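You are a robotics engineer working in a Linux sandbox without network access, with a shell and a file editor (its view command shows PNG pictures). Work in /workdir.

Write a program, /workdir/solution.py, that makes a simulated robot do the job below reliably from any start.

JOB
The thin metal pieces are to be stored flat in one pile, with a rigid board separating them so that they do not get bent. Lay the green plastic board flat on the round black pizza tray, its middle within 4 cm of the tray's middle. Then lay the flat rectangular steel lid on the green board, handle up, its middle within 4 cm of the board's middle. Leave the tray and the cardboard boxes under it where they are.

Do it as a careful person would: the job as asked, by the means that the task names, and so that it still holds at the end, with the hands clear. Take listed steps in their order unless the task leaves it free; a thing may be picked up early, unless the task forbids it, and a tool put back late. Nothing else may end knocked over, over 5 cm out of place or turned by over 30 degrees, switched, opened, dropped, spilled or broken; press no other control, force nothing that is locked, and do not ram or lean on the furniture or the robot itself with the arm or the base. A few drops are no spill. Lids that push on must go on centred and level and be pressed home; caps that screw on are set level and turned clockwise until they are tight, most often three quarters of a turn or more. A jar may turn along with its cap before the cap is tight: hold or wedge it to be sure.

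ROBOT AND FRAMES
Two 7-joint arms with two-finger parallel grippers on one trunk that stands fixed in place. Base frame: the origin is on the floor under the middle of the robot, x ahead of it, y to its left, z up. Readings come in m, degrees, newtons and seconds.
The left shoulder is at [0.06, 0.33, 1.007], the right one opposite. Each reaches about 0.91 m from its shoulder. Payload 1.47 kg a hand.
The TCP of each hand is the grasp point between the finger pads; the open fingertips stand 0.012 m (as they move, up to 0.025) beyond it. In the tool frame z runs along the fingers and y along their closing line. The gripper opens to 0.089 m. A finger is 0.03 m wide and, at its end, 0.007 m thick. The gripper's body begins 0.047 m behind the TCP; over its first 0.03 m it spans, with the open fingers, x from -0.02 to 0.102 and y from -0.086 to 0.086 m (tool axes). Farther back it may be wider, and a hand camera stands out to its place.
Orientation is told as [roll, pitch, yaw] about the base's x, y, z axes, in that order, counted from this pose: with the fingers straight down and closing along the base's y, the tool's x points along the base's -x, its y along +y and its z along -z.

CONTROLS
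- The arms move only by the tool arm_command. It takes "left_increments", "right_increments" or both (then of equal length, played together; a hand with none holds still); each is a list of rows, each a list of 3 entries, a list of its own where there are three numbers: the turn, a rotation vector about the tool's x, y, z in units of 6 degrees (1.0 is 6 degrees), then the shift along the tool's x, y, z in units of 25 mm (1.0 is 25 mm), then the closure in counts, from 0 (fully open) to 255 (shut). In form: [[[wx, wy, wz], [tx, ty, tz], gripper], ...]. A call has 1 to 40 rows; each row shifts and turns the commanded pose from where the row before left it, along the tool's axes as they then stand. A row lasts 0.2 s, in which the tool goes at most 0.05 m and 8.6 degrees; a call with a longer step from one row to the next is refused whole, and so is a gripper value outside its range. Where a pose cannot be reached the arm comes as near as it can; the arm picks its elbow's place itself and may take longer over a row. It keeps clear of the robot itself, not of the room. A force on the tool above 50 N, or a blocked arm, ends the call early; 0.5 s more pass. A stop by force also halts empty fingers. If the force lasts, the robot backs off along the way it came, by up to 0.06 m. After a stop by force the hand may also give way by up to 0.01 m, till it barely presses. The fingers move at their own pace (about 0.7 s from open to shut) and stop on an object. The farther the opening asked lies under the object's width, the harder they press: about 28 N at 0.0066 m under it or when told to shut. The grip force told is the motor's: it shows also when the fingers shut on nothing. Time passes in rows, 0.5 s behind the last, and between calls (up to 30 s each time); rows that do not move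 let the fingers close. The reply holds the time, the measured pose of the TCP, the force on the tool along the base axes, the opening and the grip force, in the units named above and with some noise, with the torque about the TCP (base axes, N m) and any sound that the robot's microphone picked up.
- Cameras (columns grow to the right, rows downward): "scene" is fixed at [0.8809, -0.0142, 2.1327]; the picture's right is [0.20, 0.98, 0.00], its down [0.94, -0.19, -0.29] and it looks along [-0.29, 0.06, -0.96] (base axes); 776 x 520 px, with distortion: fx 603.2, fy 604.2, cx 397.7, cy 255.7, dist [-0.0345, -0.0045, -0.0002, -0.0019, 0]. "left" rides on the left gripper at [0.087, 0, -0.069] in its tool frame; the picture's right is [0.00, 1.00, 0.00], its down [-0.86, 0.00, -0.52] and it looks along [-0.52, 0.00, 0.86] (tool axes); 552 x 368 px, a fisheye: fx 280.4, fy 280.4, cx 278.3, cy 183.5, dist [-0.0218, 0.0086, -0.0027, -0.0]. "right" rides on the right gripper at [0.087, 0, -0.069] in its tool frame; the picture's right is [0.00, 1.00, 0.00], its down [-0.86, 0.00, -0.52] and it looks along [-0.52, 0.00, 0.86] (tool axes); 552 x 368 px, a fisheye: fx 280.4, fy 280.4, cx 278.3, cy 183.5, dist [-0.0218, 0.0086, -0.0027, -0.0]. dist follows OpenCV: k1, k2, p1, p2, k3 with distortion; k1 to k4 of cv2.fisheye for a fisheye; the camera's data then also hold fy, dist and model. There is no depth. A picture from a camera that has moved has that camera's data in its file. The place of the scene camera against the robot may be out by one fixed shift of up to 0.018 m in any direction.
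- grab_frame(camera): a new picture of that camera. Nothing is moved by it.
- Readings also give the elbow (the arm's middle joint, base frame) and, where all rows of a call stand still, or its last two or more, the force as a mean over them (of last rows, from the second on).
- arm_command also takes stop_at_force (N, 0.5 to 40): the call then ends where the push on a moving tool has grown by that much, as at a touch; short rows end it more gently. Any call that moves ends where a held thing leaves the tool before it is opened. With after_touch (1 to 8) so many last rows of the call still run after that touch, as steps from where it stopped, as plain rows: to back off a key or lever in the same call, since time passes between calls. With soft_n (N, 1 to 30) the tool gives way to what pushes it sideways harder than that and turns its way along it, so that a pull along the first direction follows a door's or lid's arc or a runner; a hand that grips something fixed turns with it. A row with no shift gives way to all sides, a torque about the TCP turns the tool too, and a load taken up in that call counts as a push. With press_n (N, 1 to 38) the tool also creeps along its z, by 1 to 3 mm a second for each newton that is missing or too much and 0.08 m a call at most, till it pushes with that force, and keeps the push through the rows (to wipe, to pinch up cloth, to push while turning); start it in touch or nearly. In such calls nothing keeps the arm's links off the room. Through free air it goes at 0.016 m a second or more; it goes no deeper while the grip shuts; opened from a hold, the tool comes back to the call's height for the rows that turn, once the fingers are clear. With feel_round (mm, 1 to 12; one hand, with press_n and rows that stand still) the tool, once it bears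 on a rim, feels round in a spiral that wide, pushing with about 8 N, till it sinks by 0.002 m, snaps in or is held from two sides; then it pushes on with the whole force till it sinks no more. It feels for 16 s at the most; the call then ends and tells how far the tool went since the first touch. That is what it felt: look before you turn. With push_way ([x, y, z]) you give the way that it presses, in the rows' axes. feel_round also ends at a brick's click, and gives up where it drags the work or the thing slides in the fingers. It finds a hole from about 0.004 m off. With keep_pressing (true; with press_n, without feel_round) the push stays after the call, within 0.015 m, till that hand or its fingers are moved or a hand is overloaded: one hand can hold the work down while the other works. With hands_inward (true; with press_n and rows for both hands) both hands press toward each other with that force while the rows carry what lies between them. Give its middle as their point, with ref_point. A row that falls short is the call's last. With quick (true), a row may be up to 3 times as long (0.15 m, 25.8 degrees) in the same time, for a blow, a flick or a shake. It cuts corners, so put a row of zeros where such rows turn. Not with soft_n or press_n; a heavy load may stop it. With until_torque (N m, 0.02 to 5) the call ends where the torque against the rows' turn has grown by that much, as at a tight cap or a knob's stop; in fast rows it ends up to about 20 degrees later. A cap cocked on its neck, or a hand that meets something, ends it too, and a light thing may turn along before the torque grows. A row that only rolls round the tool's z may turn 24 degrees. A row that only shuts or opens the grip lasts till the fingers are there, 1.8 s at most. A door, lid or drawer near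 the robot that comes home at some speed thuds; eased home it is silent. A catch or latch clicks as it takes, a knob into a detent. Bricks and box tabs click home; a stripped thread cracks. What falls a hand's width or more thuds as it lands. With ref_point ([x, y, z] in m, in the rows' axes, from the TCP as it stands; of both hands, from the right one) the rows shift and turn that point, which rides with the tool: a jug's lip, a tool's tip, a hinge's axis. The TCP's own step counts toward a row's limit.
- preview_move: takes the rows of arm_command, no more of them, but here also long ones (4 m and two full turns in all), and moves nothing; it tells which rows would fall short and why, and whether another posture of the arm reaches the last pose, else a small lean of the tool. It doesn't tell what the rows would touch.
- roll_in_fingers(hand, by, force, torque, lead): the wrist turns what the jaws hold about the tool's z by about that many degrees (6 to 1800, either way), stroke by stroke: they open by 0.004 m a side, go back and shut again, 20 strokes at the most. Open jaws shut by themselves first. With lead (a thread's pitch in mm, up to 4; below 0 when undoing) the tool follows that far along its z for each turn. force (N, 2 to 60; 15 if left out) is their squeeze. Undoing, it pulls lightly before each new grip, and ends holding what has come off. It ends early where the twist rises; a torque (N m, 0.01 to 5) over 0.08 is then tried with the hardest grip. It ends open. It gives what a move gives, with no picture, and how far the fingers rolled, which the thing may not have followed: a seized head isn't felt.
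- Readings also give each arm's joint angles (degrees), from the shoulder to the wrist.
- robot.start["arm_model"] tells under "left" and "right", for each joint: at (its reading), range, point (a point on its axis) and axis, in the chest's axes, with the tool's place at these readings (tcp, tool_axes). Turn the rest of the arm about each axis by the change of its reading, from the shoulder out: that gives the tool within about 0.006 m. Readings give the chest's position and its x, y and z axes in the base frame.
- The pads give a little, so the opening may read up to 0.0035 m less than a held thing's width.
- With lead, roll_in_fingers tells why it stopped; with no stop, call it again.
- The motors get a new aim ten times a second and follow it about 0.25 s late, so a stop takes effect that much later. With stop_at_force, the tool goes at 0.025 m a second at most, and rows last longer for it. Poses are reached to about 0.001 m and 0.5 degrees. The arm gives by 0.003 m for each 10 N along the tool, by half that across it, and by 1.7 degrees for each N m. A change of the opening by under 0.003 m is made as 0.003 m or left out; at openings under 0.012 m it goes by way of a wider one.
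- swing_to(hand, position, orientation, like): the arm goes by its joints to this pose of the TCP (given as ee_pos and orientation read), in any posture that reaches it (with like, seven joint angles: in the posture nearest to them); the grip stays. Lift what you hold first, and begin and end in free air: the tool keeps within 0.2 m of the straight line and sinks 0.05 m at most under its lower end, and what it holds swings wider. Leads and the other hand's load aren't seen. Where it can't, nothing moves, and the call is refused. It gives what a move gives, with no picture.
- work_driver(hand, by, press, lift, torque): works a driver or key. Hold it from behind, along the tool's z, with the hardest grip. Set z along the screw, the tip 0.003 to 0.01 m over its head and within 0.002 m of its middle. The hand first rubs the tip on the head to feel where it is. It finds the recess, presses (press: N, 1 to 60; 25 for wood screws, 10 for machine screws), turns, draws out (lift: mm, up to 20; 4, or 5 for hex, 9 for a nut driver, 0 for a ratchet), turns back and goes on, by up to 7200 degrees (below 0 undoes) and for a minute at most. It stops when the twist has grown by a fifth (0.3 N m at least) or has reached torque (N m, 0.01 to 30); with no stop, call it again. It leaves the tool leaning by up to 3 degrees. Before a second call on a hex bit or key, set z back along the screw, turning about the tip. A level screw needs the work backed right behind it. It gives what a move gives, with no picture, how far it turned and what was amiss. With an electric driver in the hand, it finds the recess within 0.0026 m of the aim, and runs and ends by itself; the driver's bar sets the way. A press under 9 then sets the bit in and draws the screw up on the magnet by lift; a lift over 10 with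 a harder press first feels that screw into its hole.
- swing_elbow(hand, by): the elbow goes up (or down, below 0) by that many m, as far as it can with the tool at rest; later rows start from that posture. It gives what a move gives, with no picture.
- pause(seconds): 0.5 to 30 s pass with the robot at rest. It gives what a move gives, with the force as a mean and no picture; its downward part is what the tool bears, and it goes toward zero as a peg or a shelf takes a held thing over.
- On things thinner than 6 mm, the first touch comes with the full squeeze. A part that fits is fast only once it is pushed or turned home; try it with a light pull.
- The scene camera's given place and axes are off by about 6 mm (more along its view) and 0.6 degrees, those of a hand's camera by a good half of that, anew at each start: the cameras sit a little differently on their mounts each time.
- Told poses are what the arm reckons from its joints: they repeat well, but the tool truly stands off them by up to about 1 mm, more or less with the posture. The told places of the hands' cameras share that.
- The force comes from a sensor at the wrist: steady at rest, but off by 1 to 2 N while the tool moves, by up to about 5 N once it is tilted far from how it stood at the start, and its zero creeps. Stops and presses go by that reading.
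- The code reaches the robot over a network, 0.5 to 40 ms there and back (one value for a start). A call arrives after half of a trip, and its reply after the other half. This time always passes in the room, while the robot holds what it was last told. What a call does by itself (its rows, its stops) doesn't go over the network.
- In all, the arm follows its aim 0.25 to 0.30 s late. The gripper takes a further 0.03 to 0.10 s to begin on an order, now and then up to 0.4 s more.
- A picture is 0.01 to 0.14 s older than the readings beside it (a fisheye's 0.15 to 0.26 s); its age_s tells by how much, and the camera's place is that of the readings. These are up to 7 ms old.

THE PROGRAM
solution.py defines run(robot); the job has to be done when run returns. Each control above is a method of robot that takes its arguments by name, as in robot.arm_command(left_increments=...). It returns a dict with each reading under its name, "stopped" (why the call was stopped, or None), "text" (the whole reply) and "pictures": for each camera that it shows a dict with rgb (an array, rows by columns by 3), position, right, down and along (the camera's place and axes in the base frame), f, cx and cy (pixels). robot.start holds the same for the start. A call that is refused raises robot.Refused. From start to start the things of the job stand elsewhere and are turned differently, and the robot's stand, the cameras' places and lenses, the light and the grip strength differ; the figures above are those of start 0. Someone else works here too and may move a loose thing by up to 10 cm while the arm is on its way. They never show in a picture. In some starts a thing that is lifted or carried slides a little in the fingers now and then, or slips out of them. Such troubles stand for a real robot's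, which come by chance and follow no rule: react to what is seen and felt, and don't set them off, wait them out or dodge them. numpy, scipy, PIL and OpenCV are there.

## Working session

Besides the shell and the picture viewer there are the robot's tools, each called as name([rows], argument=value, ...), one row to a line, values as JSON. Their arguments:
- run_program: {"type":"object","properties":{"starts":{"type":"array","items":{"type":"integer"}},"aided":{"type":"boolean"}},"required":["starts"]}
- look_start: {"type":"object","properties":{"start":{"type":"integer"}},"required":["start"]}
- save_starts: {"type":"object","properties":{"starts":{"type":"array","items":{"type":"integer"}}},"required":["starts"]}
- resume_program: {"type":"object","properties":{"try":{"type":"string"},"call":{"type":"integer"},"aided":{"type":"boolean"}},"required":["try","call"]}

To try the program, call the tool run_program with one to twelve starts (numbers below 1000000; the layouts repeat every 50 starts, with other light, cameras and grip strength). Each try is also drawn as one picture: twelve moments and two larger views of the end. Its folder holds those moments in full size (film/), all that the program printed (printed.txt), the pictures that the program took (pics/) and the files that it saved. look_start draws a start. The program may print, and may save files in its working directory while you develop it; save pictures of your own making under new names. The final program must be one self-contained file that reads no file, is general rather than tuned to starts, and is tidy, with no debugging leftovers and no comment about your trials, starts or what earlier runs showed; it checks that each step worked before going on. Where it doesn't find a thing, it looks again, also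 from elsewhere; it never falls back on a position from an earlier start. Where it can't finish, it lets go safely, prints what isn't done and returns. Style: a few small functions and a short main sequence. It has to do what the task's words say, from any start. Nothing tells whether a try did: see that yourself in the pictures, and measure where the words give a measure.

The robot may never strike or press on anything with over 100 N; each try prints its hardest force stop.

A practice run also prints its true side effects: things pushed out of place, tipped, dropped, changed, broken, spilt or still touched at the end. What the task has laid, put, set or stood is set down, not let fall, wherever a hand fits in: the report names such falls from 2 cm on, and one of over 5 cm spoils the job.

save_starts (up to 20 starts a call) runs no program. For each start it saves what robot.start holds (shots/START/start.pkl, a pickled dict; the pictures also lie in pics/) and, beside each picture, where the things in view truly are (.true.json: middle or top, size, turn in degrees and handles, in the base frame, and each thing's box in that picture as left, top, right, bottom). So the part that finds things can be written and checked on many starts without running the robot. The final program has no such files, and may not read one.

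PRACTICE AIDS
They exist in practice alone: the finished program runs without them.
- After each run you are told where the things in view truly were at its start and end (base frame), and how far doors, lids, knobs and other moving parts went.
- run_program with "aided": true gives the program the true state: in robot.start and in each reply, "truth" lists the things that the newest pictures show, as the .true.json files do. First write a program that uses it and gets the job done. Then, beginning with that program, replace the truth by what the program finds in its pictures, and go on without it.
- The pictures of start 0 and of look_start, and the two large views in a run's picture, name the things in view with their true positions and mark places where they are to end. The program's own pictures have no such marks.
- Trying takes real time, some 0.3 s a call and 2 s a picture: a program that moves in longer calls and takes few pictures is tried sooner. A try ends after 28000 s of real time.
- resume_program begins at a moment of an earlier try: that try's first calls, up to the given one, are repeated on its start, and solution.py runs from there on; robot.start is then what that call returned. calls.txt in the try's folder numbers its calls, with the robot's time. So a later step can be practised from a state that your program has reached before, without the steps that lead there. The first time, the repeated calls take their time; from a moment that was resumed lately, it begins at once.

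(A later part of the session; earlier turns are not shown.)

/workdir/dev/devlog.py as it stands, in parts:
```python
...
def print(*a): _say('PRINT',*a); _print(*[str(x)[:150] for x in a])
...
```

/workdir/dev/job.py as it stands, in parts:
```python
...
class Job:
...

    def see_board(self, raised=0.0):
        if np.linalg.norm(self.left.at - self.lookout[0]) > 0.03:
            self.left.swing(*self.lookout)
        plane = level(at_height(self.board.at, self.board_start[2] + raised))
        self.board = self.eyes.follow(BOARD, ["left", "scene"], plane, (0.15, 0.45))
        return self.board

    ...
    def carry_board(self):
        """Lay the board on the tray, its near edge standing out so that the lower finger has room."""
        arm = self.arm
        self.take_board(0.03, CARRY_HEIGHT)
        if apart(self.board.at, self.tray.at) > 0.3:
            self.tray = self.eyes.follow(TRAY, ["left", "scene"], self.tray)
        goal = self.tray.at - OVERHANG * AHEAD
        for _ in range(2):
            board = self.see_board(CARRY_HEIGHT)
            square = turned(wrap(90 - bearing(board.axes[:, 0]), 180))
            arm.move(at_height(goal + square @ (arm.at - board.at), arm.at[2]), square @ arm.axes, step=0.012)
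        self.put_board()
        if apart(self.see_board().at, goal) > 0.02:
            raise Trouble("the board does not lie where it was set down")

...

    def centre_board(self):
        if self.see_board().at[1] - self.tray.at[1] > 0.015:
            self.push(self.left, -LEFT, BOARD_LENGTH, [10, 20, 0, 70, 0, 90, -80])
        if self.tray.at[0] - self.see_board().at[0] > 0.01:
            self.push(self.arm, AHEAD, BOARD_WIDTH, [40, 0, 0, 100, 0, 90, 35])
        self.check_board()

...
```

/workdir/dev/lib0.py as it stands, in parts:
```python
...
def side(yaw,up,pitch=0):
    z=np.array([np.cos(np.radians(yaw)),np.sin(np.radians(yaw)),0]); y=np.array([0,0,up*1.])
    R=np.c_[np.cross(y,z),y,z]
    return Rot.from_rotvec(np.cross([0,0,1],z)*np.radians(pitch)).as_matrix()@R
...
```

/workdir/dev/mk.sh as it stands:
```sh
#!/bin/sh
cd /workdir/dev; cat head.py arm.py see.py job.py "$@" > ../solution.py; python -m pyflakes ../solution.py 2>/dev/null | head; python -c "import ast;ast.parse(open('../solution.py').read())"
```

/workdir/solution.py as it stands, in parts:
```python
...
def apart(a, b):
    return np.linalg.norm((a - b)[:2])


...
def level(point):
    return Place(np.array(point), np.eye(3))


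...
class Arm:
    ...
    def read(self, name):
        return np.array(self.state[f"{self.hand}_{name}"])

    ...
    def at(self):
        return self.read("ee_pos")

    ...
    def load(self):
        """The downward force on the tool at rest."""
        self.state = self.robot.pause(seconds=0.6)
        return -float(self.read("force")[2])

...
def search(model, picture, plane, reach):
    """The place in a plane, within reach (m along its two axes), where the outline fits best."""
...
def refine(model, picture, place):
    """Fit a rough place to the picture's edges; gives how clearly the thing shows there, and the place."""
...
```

```bash
cd /workdir/dev; python - <<'E'
def sub(path, *pairs):
    s=open(path).read()
    for old,new in pairs:
        assert s.count(old)==1,(path,old)
        s=s.replace(old,new)
    open(path,'w').write(s)
sub('job.py',
('''    def see_board(self, raised=0.0):
''','''    def see_board(self, raised=0.0):
        """The board's place now, seen from the lookout; raised: how far it is held over its support."""
'''),
("        if apart(self.board.at, self.tray.at) > 0.3:\n","        if apart(self.board.at, self.tray.at) > 0.3:  # any nearer, the board hides the tray\n"),
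('''    def centre_board(self):
''','''    def centre_board(self):
        """Push the board home: from its left side if it fell short, then from its near side."""
'''))
E
./mk.sh; cd ..; cp solution.py dev/final_candidate3.py; awk 'length>120' solution.py; wc -l solution.py
```

```text
669 solution.py
```

run_program(starts=[40,41,42,43,44,45,46,47,48,49])

```text
start 40: the program ran to its end; ended at 157 s after 92 calls; force stops 0; side effects: none; picture: runs/033_start40/film.png
truly, at the start (base frame, m): prep board middle [0.63, 0.247, 0.989], turned 91.0 degrees; pizza tray middle [0.67, -0.11, 0.969], turned 90.0 degrees; pan lid middle [0.601, -0.405, 0.898], turned 79.0 degrees; pizza box middle [0.67, -0.11, 0.94], turned 90.0 degrees; pizza box middle [0.67, -0.11, 0.9], turned 90.0 degrees; small steel pan middle [0.638, 0.25, 0.93], turned 90.0 degrees
truly, at the end (base frame, m): prep board middle [0.671, -0.107, 0.986], turned 90.0 degrees; pizza tray middle [0.672, -0.11, 0.969], turned 90.0 degrees; pan lid middle [0.674, -0.111, 1.013], turned 0.0 degrees; pizza box middle [0.671, -0.11, 0.94], turned 90.0 degrees; pizza box middle [0.67, -0.11, 0.9], turned 90.0 degrees; small steel pan middle [0.638, 0.25, 0.93], turned 90.0 degrees; cup drawer middle [0.613, -0.03, 0.734], slid to 0.0 (shut 0.0, open 0.32)
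truly, parts that move: label printer print button slides from 0 (shut) to 4 (open) mm: -0 at the start, -0 to -0 on the way, -0 at the end; cup drawer slides from 0 (shut) to 320 (open) mm: 0 at the start, 0 to 0 on the way, 0 at the end; label printer roll cover turns from 0 (shut) to 100 (open) degrees: 0 at the start, 0 to 0 on the way, 0 at the end; label scale tare button slides from 0 (shut) to 2 (open) mm: -0 at the start, -0 to -0 on the way, -0 at the end; ramekin drawer slides from 0 (shut) to 320 (open) mm: 0 at the start, 0 to 0 on the way, 0 at the end; water urn heat dial turns from 180 (shut) to 0 (open) degrees: 180 at the start, 180 to 180 on the way, 180 at the end; water urn tap lever turns from 0 (shut) to 60 (open) degrees: 0 at the start, 0 to 0 on the way, 0 at the end; garnish drawer slides from 0 (shut) to 320 (open) mm: 0 at the start, 0 to 0 on the way, 0 at the end
The board lies on the tray and the lid on the board.

start 41: the program ran to its end; ended at 193 s after 116 calls; force stops 0; side effects: none; picture: runs/033_start41/film.png
truly, at the start (base frame, m): prep board middle [0.58, 0.347, 0.989], turned 91.0 degrees; pizza tray middle [0.62, -0.01, 0.969], turned 90.0 degrees; pan lid middle [0.568, -0.386, 0.898], turned -172.0 degrees; pizza box middle [0.62, -0.01, 0.94], turned 90.0 degrees; pizza box middle [0.62, -0.01, 0.9], turned 90.0 degrees; label scale tare button middle [0.636, 0.74, 0.944], slid to -0.0 (shut 0.0, open 0.002)
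truly, at the end (base frame, m): prep board middle [0.623, -0.01, 0.986], turned 90.0 degrees; pizza tray middle [0.622, -0.01, 0.969], turned 90.0 degrees; pan lid middle [0.63, -0.011, 1.013], turned -180.0 degrees; pizza box middle [0.621, -0.01, 0.94], turned 90.0 degrees; pizza box middle [0.62, -0.01, 0.9], turned 90.0 degrees; small steel pan middle [0.588, 0.35, 0.93], turned 90.0 degrees; cup drawer middle [0.563, 0.07, 0.734], slid to 0.0 (shut 0.0, open 0.32); water urn tap lever middle [0.765, -0.32, 1.053], turned to 0.0 degrees (shut 0.0, open 60.0); water urn heat dial middle [0.812, -0.26, 0.931], turned to 180.0 degrees (shut 180.0, open 0.0)
truly, parts that move: label scale tare button slides from 0 (shut) to 2 (open) mm: -0 at the start, -0 to -0 on the way, -0 at the end; cup drawer slides from 0 (shut) to 320 (open) mm: 0 at the start, 0 to 0 on the way, 0 at the end; label printer print button slides from 0 (shut) to 4 (open) mm: -0 at the start, -0 to -0 on the way, -0 at the end; label printer roll cover turns from 0 (shut) to 100 (open) degrees: 0 at the start, 0 to 0 on the way, 0 at the end; water urn tap lever turns from 0 (shut) to 60 (open) degrees: 0 at the start, 0 to 0 on the way, 0 at the end; water urn heat dial turns from 180 (shut) to 0 (open) degrees: 180 at the start, 180 to 180 on the way, 180 at the end; garnish drawer slides from 0 (shut) to 320 (open) mm: 0 at the start, 0 to 0 on the way, 0 at the end
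Trouble: the right hand did not get to [ 0.543 -0.009  1.06 ]: stopped in row 6 (right hand): the held thing left the tool; the commanded pose is now the measured one
The board lies on the tray and the lid on the board.

start 42: the program ran to its end; ended at 155 s after 92 calls; force stops 0; side effects: none; picture: runs/033_start42/film.png
truly, at the start (base frame, m): prep board middle [0.63, 0.247, 0.989], turned 91.0 degrees; pizza tray middle [0.67, -0.11, 0.969], turned 90.0 degrees; pan lid middle [0.648, -0.491, 0.898], turned -163.0 degrees; label scale tare button middle [0.686, 0.64, 0.944], slid to -0.0 (shut 0.0, open 0.002); pizza box middle [0.67, -0.11, 0.94], turned 90.0 degrees; pizza box middle [0.67, -0.11, 0.9], turned 90.0 degrees
truly, at the end (base frame, m): prep board middle [0.671, -0.108, 0.986], turned 90.0 degrees; pizza tray middle [0.672, -0.11, 0.969], turned 90.0 degrees; pan lid middle [0.674, -0.11, 1.013], turned -179.0 degrees; pizza box middle [0.671, -0.11, 0.94], turned 90.0 degrees; pizza box middle [0.67, -0.11, 0.9], turned 90.0 degrees; small steel pan middle [0.638, 0.25, 0.93], turned 90.0 degrees; cup drawer middle [0.613, -0.03, 0.734], slid to 0.0 (shut 0.0, open 0.32)
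truly, parts that move: label scale tare button slides from 0 (shut) to 2 (open) mm: -0 at the start, -0 to -0 on the way, -0 at the end; label printer print button slides from 0 (shut) to 4 (open) mm: -0 at the start, -0 to -0 on the way, -0 at the end; cup drawer slides from 0 (shut) to 320 (open) mm: 0 at the start, 0 to 0 on the way, 0 at the end; label printer roll cover turns from 0 (shut) to 100 (open) degrees: 0 at the start, 0 to 0 on the way, 0 at the end; ramekin drawer slides from 0 (shut) to 320 (open) mm: 0 at the start, 0 to 0 on the way, 0 at the end; water urn heat dial turns from 180 (shut) to 0 (open) degrees: 180 at the start, 180 to 180 on the way, 180 at the end; water urn tap lever turns from 0 (shut) to 60 (open) degrees: 0 at the start, 0 to 0 on the way, 0 at the end; garnish drawer slides from 0 (shut) to 320 (open) mm: 0 at the start, 0 to 0 on the way, 0 at the end
The board lies on the tray and the lid on the board.

start 43: the program ran to its end; ended at 186 s after 111 calls; force stops 0; side effects: none; picture: runs/033_start43/film.png
truly, at the start (base frame, m): prep board middle [0.581, 0.297, 0.989], turned 91.0 degrees; pizza tray middle [0.62, -0.06, 0.969], turned 90.0 degrees; pan lid middle [0.572, -0.365, 0.898], turned 94.0 degrees; pizza box middle [0.62, -0.06, 0.94], turned 90.0 degrees; pizza box middle [0.62, -0.06, 0.9], turned 90.0 degrees; label scale tare button middle [0.636, 0.69, 0.944], slid to -0.0 (shut 0.0, open 0.002)
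truly, at the end (base frame, m): prep board middle [0.621, -0.057, 0.986], turned 90.0 degrees; pizza tray middle [0.621, -0.06, 0.969], turned 90.0 degrees; pan lid middle [0.624, -0.052, 1.013], turned -180.0 degrees; pizza box middle [0.621, -0.06, 0.94], turned 90.0 degrees; pizza box middle [0.62, -0.06, 0.9], turned 90.0 degrees; small steel pan middle [0.588, 0.3, 0.93], turned 90.0 degrees; cup drawer middle [0.563, 0.02, 0.734], slid to 0.0 (shut 0.0, open 0.32); water urn tap lever middle [0.765, -0.37, 1.053], turned to 0.0 degrees (shut 0.0, open 60.0); label printer print button middle [0.703, 0.4, 0.955], slid to -0.0 (shut 0.0, open 0.004); water urn heat dial middle [0.812, -0.31, 0.931], turned to 180.0 degrees (shut 180.0, open 0.0)
truly, parts that move: label scale tare button slides from 0 (shut) to 2 (open) mm: -0 at the start, -0 to -0 on the way, -0 at the end; label printer print button slides from 0 (shut) to 4 (open) mm: -0 at the start, -0 to -0 on the way, -0 at the end; cup drawer slides from 0 (shut) to 320 (open) mm: 0 at the start, 0 to 0 on the way, 0 at the end; label printer roll cover turns from 0 (shut) to 100 (open) degrees: 0 at the start, 0 to 0 on the way, 0 at the end; ramekin drawer slides from 0 (shut) to 320 (open) mm: 0 at the start, 0 to 0 on the way, 0 at the end; water urn tap lever turns from 0 (shut) to 60 (open) degrees: 0 at the start, 0 to 0 on the way, 0 at the end; water urn heat dial turns from 180 (shut) to 0 (open) degrees: 180 at the start, 180 to 180 on the way, 180 at the end; garnish drawer slides from 0 (shut) to 320 (open) mm: 0 at the start, 0 to 0 on the way, 0 at the end
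Trouble: the fingers closed to 0.0000 m, not to 0.008 m
The board lies on the tray and the lid on the board.

start 44: the program ran to its end; ended at 157 s after 92 calls; force stops 0; side effects: none; picture: runs/033_start44/film.png
truly, at the start (base frame, m): prep board middle [0.63, 0.247, 0.989], turned 91.0 degrees; pizza tray middle [0.67, -0.11, 0.969], turned 90.0 degrees; pan lid middle [0.686, -0.467, 0.898], turned 3.0 degrees; label scale tare button middle [0.686, 0.64, 0.944], slid to -0.0 (shut 0.0, open 0.002)
truly, at the end (base frame, m): prep board middle [0.669, -0.106, 0.986], turned 90.0 degrees; pizza tray middle [0.671, -0.11, 0.969], turned 90.0 degrees; pan lid middle [0.673, -0.115, 1.013], turned -1.0 degrees; pizza box middle [0.671, -0.11, 0.94], turned 90.0 degrees; pizza box middle [0.67, -0.11, 0.9], turned 90.0 degrees; small steel pan middle [0.638, 0.25, 0.93], turned 90.0 degrees; cup drawer middle [0.613, -0.03, 0.734], slid to 0.0 (shut 0.0, open 0.32); water urn tap lever middle [0.815, -0.42, 1.053], turned to 0.0 degrees (shut 0.0, open 60.0)
truly, parts that move: label scale tare button slides from 0 (shut) to 2 (open) mm: -0 at the start, -0 to -0 on the way, -0 at the end; label printer print button slides from 0 (shut) to 4 (open) mm: -0 at the start, -0 to -0 on the way, -0 at the end; cup drawer slides from 0 (shut) to 320 (open) mm: 0 at the start, 0 to 0 on the way, 0 at the end; label printer roll cover turns from 0 (shut) to 100 (open) degrees: 0 at the start, 0 to 0 on the way, 0 at the end; ramekin drawer slides from 0 (shut) to 320 (open) mm: 0 at the start, 0 to 0 on the way, 0 at the end; water urn tap lever turns from 0 (shut) to 60 (open) degrees: 0 at the start, 0 to 0 on the way, 0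 at the end; water urn heat dial turns from 180 (shut) to 0 (open) degrees: 180 at the start, 180 to 180 on the way, 180 at the end; garnish drawer slides from 0 (shut) to 320 (open) mm: 0 at the start, 0 to 0 on the way, 0 at the end
The board lies on the tray and the lid on the board.

start 45: the program ran to its end; ended at 186 s after 111 calls; force stops 0; side effects: none; picture: runs/033_start45/film.png
truly, at the start (base frame, m): prep board middle [0.681, 0.247, 0.989], turned 91.0 degrees; pizza tray middle [0.72, -0.11, 0.969], turned 90.0 degrees; pan lid middle [0.666, -0.449, 0.898], turned -102.0 degrees; label scale tare button middle [0.736, 0.64, 0.944], slid to -0.0 (shut 0.0, open 0.002); pizza box middle [0.72, -0.11, 0.94], turned 90.0 degrees
truly, at the end (base frame, m): prep board middle [0.727, -0.107, 0.986], turned 90.0 degrees; pizza tray middle [0.722, -0.11, 0.969], turned 90.0 degrees; pan lid middle [0.735, -0.108, 1.013], turned -179.0 degrees; pizza box middle [0.721, -0.11, 0.94], turned 90.0 degrees; pizza box middle [0.72, -0.11, 0.9], turned 90.0 degrees; small steel pan middle [0.688, 0.25, 0.93], turned 90.0 degrees; cup drawer middle [0.663, -0.03, 0.734], slid to 0.0 (shut 0.0, open 0.32)
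truly, parts that move: label scale tare button slides from 0 (shut) to 2 (open) mm: -0 at the start, -0 to -0 on the way, -0 at the end; label printer print button slides from 0 (shut) to 4 (open) mm: -0 at the start, -0 to -0 on the way, -0 at the end; cup drawer slides from 0 (shut) to 320 (open) mm: 0 at the start, 0 to 0 on the way, 0 at the end; label printer roll cover turns from 0 (shut) to 100 (open) degrees: 0 at the start, 0 to 0 on the way, 0 at the end; ramekin drawer slides from 0 (shut) to 320 (open) mm: 0 at the start, 0 to 0 on the way, 0 at the end; water urn tap lever turns from 0 (shut) to 60 (open) degrees: 0 at the start, 0 to 0 on the way, 0 at the end; water urn heat dial turns from 180 (shut) to 0 (open) degrees: 180 at the start, 180 to 180 on the way, 180 at the end; garnish drawer slides from 0 (shut) to 320 (open) mm: 0 at the start, 0 to 0 on the way, 0 at the end
Trouble: the fingers closed to 0.0000 m, not to 0.008 m
The board lies on the tray and the lid on the board.

start 46: the program ran to its end; ended at 158 s after 92 calls; force stops 0; side effects: none; picture: runs/033_start46/film.png
truly, at the start (base frame, m): prep board middle [0.581, 0.297, 0.989], turned 91.0 degrees; pizza tray middle [0.62, -0.06, 0.969], turned 90.0 degrees; pan lid middle [0.567, -0.534, 0.898], turned -88.0 degrees; pizza box middle [0.62, -0.06, 0.94], turned 90.0 degrees; pizza box middle [0.62, -0.06, 0.9], turned 90.0 degrees
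truly, at the end (base frame, m): prep board middle [0.619, -0.057, 0.986], turned 90.0 degrees; pizza tray middle [0.621, -0.06, 0.969], turned 90.0 degrees; pan lid middle [0.619, -0.063, 1.013], turned 0.0 degrees; pizza box middle [0.621, -0.06, 0.94], turned 90.0 degrees; pizza box middle [0.62, -0.06, 0.9], turned 90.0 degrees; small steel pan middle [0.588, 0.3, 0.93], turned 90.0 degrees; cup drawer middle [0.563, 0.02, 0.734], slid to 0.0 (shut 0.0, open 0.32); water urn tap lever middle [0.765, -0.37, 1.053], turned to 0.0 degrees (shut 0.0, open 60.0); water urn heat dial middle [0.812, -0.31, 0.931], turned to 180.0 degrees (shut 180.0, open 0.0)
truly, parts that move: cup drawer slides from 0 (shut) to 320 (open) mm: 0 at the start, 0 to 0 on the way, 0 at the end; label printer roll cover turns from 0 (shut) to 100 (open) degrees: 0 at the start, 0 to 0 on the way, 0 at the end; label scale tare button slides from 0 (shut) to 2 (open) mm: -0 at the start, -0 to -0 on the way, -0 at the end; ramekin drawer slides from 0 (shut) to 320 (open) mm: 0 at the start, 0 to 0 on the way, 0 at the end; label printer print button slides from 0 (shut) to 4 (open) mm: -0 at the start, -0 to -0 on the way, -0 at the end; water urn tap lever turns from 0 (shut) to 60 (open) degrees: 0 at the start, 0 to 0 on the way, 0 at the end; water urn heat dial turns from 180 (shut) to 0 (open) degrees: 180 at the start, 180 to 180 on the way, 180 at the end; garnish drawer slides from 0 (shut) to 320 (open) mm: 0 at the start, 0 to 0 on the way, 0 at the end
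The board lies on the tray and the lid on the board.

start 47: the program ran to its end; ended at 225 s after 134 calls; force stops 0; side effects: none; picture: runs/033_start47/film.png
truly, at the start (base frame, m): prep board middle [0.581, 0.297, 0.989], turned 91.0 degrees; pizza tray middle [0.62, -0.06, 0.969], turned 90.0 degrees; pan lid middle [0.509, -0.414, 0.898], turned -2.0 degrees; label scale tare button middle [0.636, 0.69, 0.944], slid to -0.0 (shut 0.0, open 0.002); pizza box middle [0.62, -0.06, 0.94], turned 90.0 degrees; pizza box middle [0.62, -0.06, 0.9], turned 90.0 degrees
truly, at the end (base frame, m): prep board middle [0.616, -0.056, 0.986], turned 90.0 degrees; pizza tray middle [0.621, -0.06, 0.969], turned 90.0 degrees; pan lid middle [0.62, -0.063, 1.013], turned -1.0 degrees; pizza box middle [0.621, -0.06, 0.94], turned 90.0 degrees; pizza box middle [0.62, -0.06, 0.9], turned 90.0 degrees; cup drawer middle [0.563, 0.02, 0.734], slid to 0.0 (shut 0.0, open 0.32); water urn tap lever middle [0.765, -0.37, 1.053], turned to 0.0 degrees (shut 0.0, open 60.0); small steel pan middle [0.588, 0.3, 0.93], turned 90.0 degrees; water urn heat dial middle [0.812, -0.31, 0.931], turned to 180.0 degrees (shut 180.0, open 0.0)
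truly, parts that move: label scale tare button slides from 0 (shut) to 2 (open) mm: -0 at the start, -0 to -0 on the way, -0 at the end; label printer print button slides from 0 (shut) to 4 (open) mm: -0 at the start, -0 to -0 on the way, -0 at the end; cup drawer slides from 0 (shut) to 320 (open) mm: 0 at the start, 0 to 0 on the way, 0 at the end; label printer roll cover turns from 0 (shut) to 100 (open) degrees: 0 at the start, 0 to 0 on the way, 0 at the end; water urn tap lever turns from 0 (shut) to 60 (open) degrees: 0 at the start, 0 to 0 on the way, 0 at the end; water urn heat dial turns from 180 (shut) to 0 (open) degrees: 180 at the start, 180 to 180 on the way, 180 at the end; garnish drawer slides from 0 (shut) to 320 (open) mm: 0 at the start, 0 to 0 on the way, 0 at the end
Trouble: the fingers closed to 0.0000 m, not to 0.008 m
Trouble: the right hand did not get to [ 0.537 -0.439  1.059]: stopped in row 8 (right hand): the held thing left the tool; the commanded pose is now the measured one
The board lies on the tray and the lid on the board.

start 48: the program ran to its end; ended at 194 s after 117 calls; force stops 0; side effects: none; picture: runs/033_start48/film.png
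truly, at the start (base frame, m): prep board middle [0.63, 0.247, 0.989], turned 91.0 degrees; pizza tray middle [0.67, -0.11, 0.969], turned 90.0 degrees; pan lid middle [0.564, -0.461, 0.898], turned 1.0 degrees; label scale tare button middle [0.686, 0.64, 0.944], slid to -0.0 (shut 0.0, open 0.002); pizza box middle [0.67, -0.11, 0.94], turned 90.0 degrees; pizza box middle [0.67, -0.11, 0.9], turned 90.0 degrees
truly, at the end (base frame, m): prep board middle [0.672, -0.107, 0.986], turned 90.0 degrees; pizza tray middle [0.672, -0.11, 0.969], turned 90.0 degrees; pan lid middle [0.678, -0.118, 1.013], turned -1.0 degrees; pizza box middle [0.671, -0.11, 0.94], turned 90.0 degrees; pizza box middle [0.67, -0.11, 0.9], turned 90.0 degrees; small steel pan middle [0.638, 0.25, 0.93], turned 90.0 degrees; cup drawer middle [0.613, -0.03, 0.734], slid to 0.0 (shut 0.0, open 0.32); water urn tap lever middle [0.815, -0.42, 1.053], turned to 0.0 degrees (shut 0.0, open 60.0)
truly, parts that move: label scale tare button slides from 0 (shut) to 2 (open) mm: -0 at the start, -0 to -0 on the way, -0 at the end; label printer print button slides from 0 (shut) to 4 (open) mm: -0 at the start, -0 to -0 on the way, -0 at the end; cup drawer slides from 0 (shut) to 320 (open) mm: 0 at the start, 0 to 0 on the way, 0 at the end; label printer roll cover turns from 0 (shut) to 100 (open) degrees: 0 at the start, 0 to 0 on the way, 0 at the end; ramekin drawer slides from 0 (shut) to 320 (open) mm: 0 at the start, 0 to 0 on the way, 0 at the end; water urn tap lever turns from 0 (shut) to 60 (open) degrees: 0 at the start, 0 to 0 on the way, 0 at the end; water urn heat dial turns from 180 (shut) to 0 (open) degrees: 180 at the start, 180 to 180 on the way, 180 at the end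; garnish drawer slides from 0 (shut) to 320 (open) mm: 0 at the start, 0 to 0 on the way, 0 at the end
Trouble: nothing came up with the hand
The board lies on the tray and the lid on the board.

start 49: the program ran to its end; ended at 159 s after 92 calls; force stops 0; side effects: none; picture: runs/033_start49/film.png
truly, at the start (base frame, m): prep board middle [0.581, 0.297, 0.989], turned 91.0 degrees; pizza tray middle [0.62, -0.06, 0.969], turned 90.0 degrees; pan lid middle [0.504, -0.411, 0.898], turned 177.0 degrees; pizza box middle [0.62, -0.06, 0.94], turned 90.0 degrees; pizza box middle [0.62, -0.06, 0.9], turned 90.0 degrees
truly, at the end (base frame, m): prep board middle [0.625, -0.055, 0.986], turned 90.0 degrees; pizza tray middle [0.621, -0.06, 0.969], turned 90.0 degrees; pan lid middle [0.631, -0.053, 1.013], turned -179.0 degrees; pizza box middle [0.621, -0.06, 0.94], turned 90.0 degrees; pizza box middle [0.62, -0.06, 0.9], turned 90.0 degrees; small steel pan middle [0.588, 0.3, 0.93], turned 90.0 degrees; cup drawer middle [0.563, 0.02, 0.734], slid to 0.0 (shut 0.0, open 0.32); water urn tap lever middle [0.765, -0.37, 1.053], turned to 0.0 degrees (shut 0.0, open 60.0)
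truly, parts that move: cup drawer slides from 0 (shut) to 320 (open) mm: 0 at the start, 0 to 0 on the way, 0 at the end; label printer roll cover turns from 0 (shut) to 100 (open) degrees: 0 at the start, 0 to 0 on the way, 0 at the end; label scale tare button slides from 0 (shut) to 2 (open) mm: -0 at the start, -0 to -0 on the way, -0 at the end; ramekin drawer slides from 0 (shut) to 320 (open) mm: 0 at the start, 0 to 0 on the way, 0 at the end; label printer print button slides from 0 (shut) to 4 (open) mm: -0 at the start, -0 to -0 on the way, -0 at the end; water urn tap lever turns from 0 (shut) to 60 (open) degrees: 0 at the start, 0 to 0 on the way, 0 at the end; water urn heat dial turns from 180 (shut) to 0 (open) degrees: 180 at the start, 180 to 180 on the way, 180 at the end; garnish drawer slides from 0 (shut) to 320 (open) mm: 0 at the start, 0 to 0 on the way, 0 at the end
The board lies on the tray and the lid on the board.
```

View /workdir/runs/033_start41/film.png

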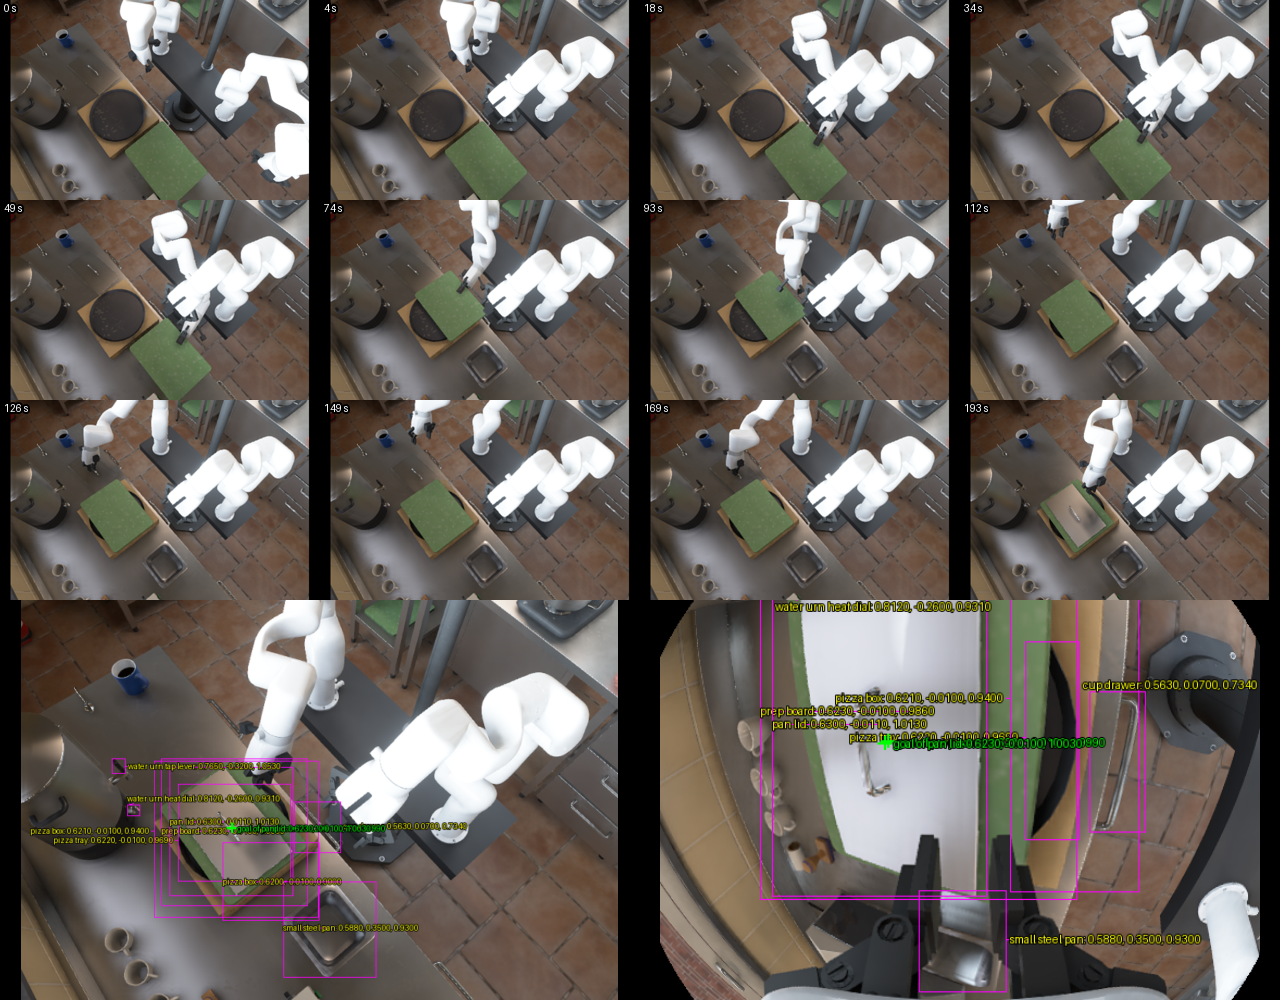

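```bash
cd /workdir; python - <<'E'
import glob,json,numpy as np
from PIL import Image
import solution as S
for s in (41,43,45,47,48):
    out=[]
    for f in sorted(glob.glob(f'runs/033_start{s}/pics/*_right.png'))[1:]:
        j=json.load(open(f[:-4]+'.json')); p={k:(np.array(v) if isinstance(v,list) else v) for k,v in j.items()}
        p['rgb']=np.array(Image.open(f).convert('RGB'))
        if p['position'][2]<1.25: continue
        p['gap']=.089
        q,pl=S.refine(S.LID,p,S.search(S.LID,p,S.level([.6,-.45,.885]),(.16,.2)))
        out.append((f[-13:-10],round(q,2),pl.at.round(3).tolist()))
    print(s,out)
E
rm -rf __pycache__; cmp solution.py dev/final_candidate3.py && echo final-unchanged
```

```text
41 [('079', np.float64(0.72), [0.568, -0.388, 0.882]), ('108', np.float64(0.89), [0.565, -0.348, 0.883])]
43 [('080', np.float64(0.78), [0.573, -0.362, 0.875]), ('103', np.float64(0.77), [0.632, -0.451, 0.868])]
45 [('080', np.float64(0.53), [0.667, -0.442, 0.888]), ('103', np.float64(0.64), [0.727, -0.451, 0.879])]
47 [('080', np.float64(0.83), [0.512, -0.419, 0.881]), ('103', np.float64(0.92), [0.551, -0.478, 0.885]), ('130', np.float64(0.94), [0.546, -0.436, 0.886])]
48 [('080', np.float64(0.73), [0.561, -0.46, 0.878]), ('111', np.float64(0.8), [0.568, -0.459, 0.879])]
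final-unchanged
```

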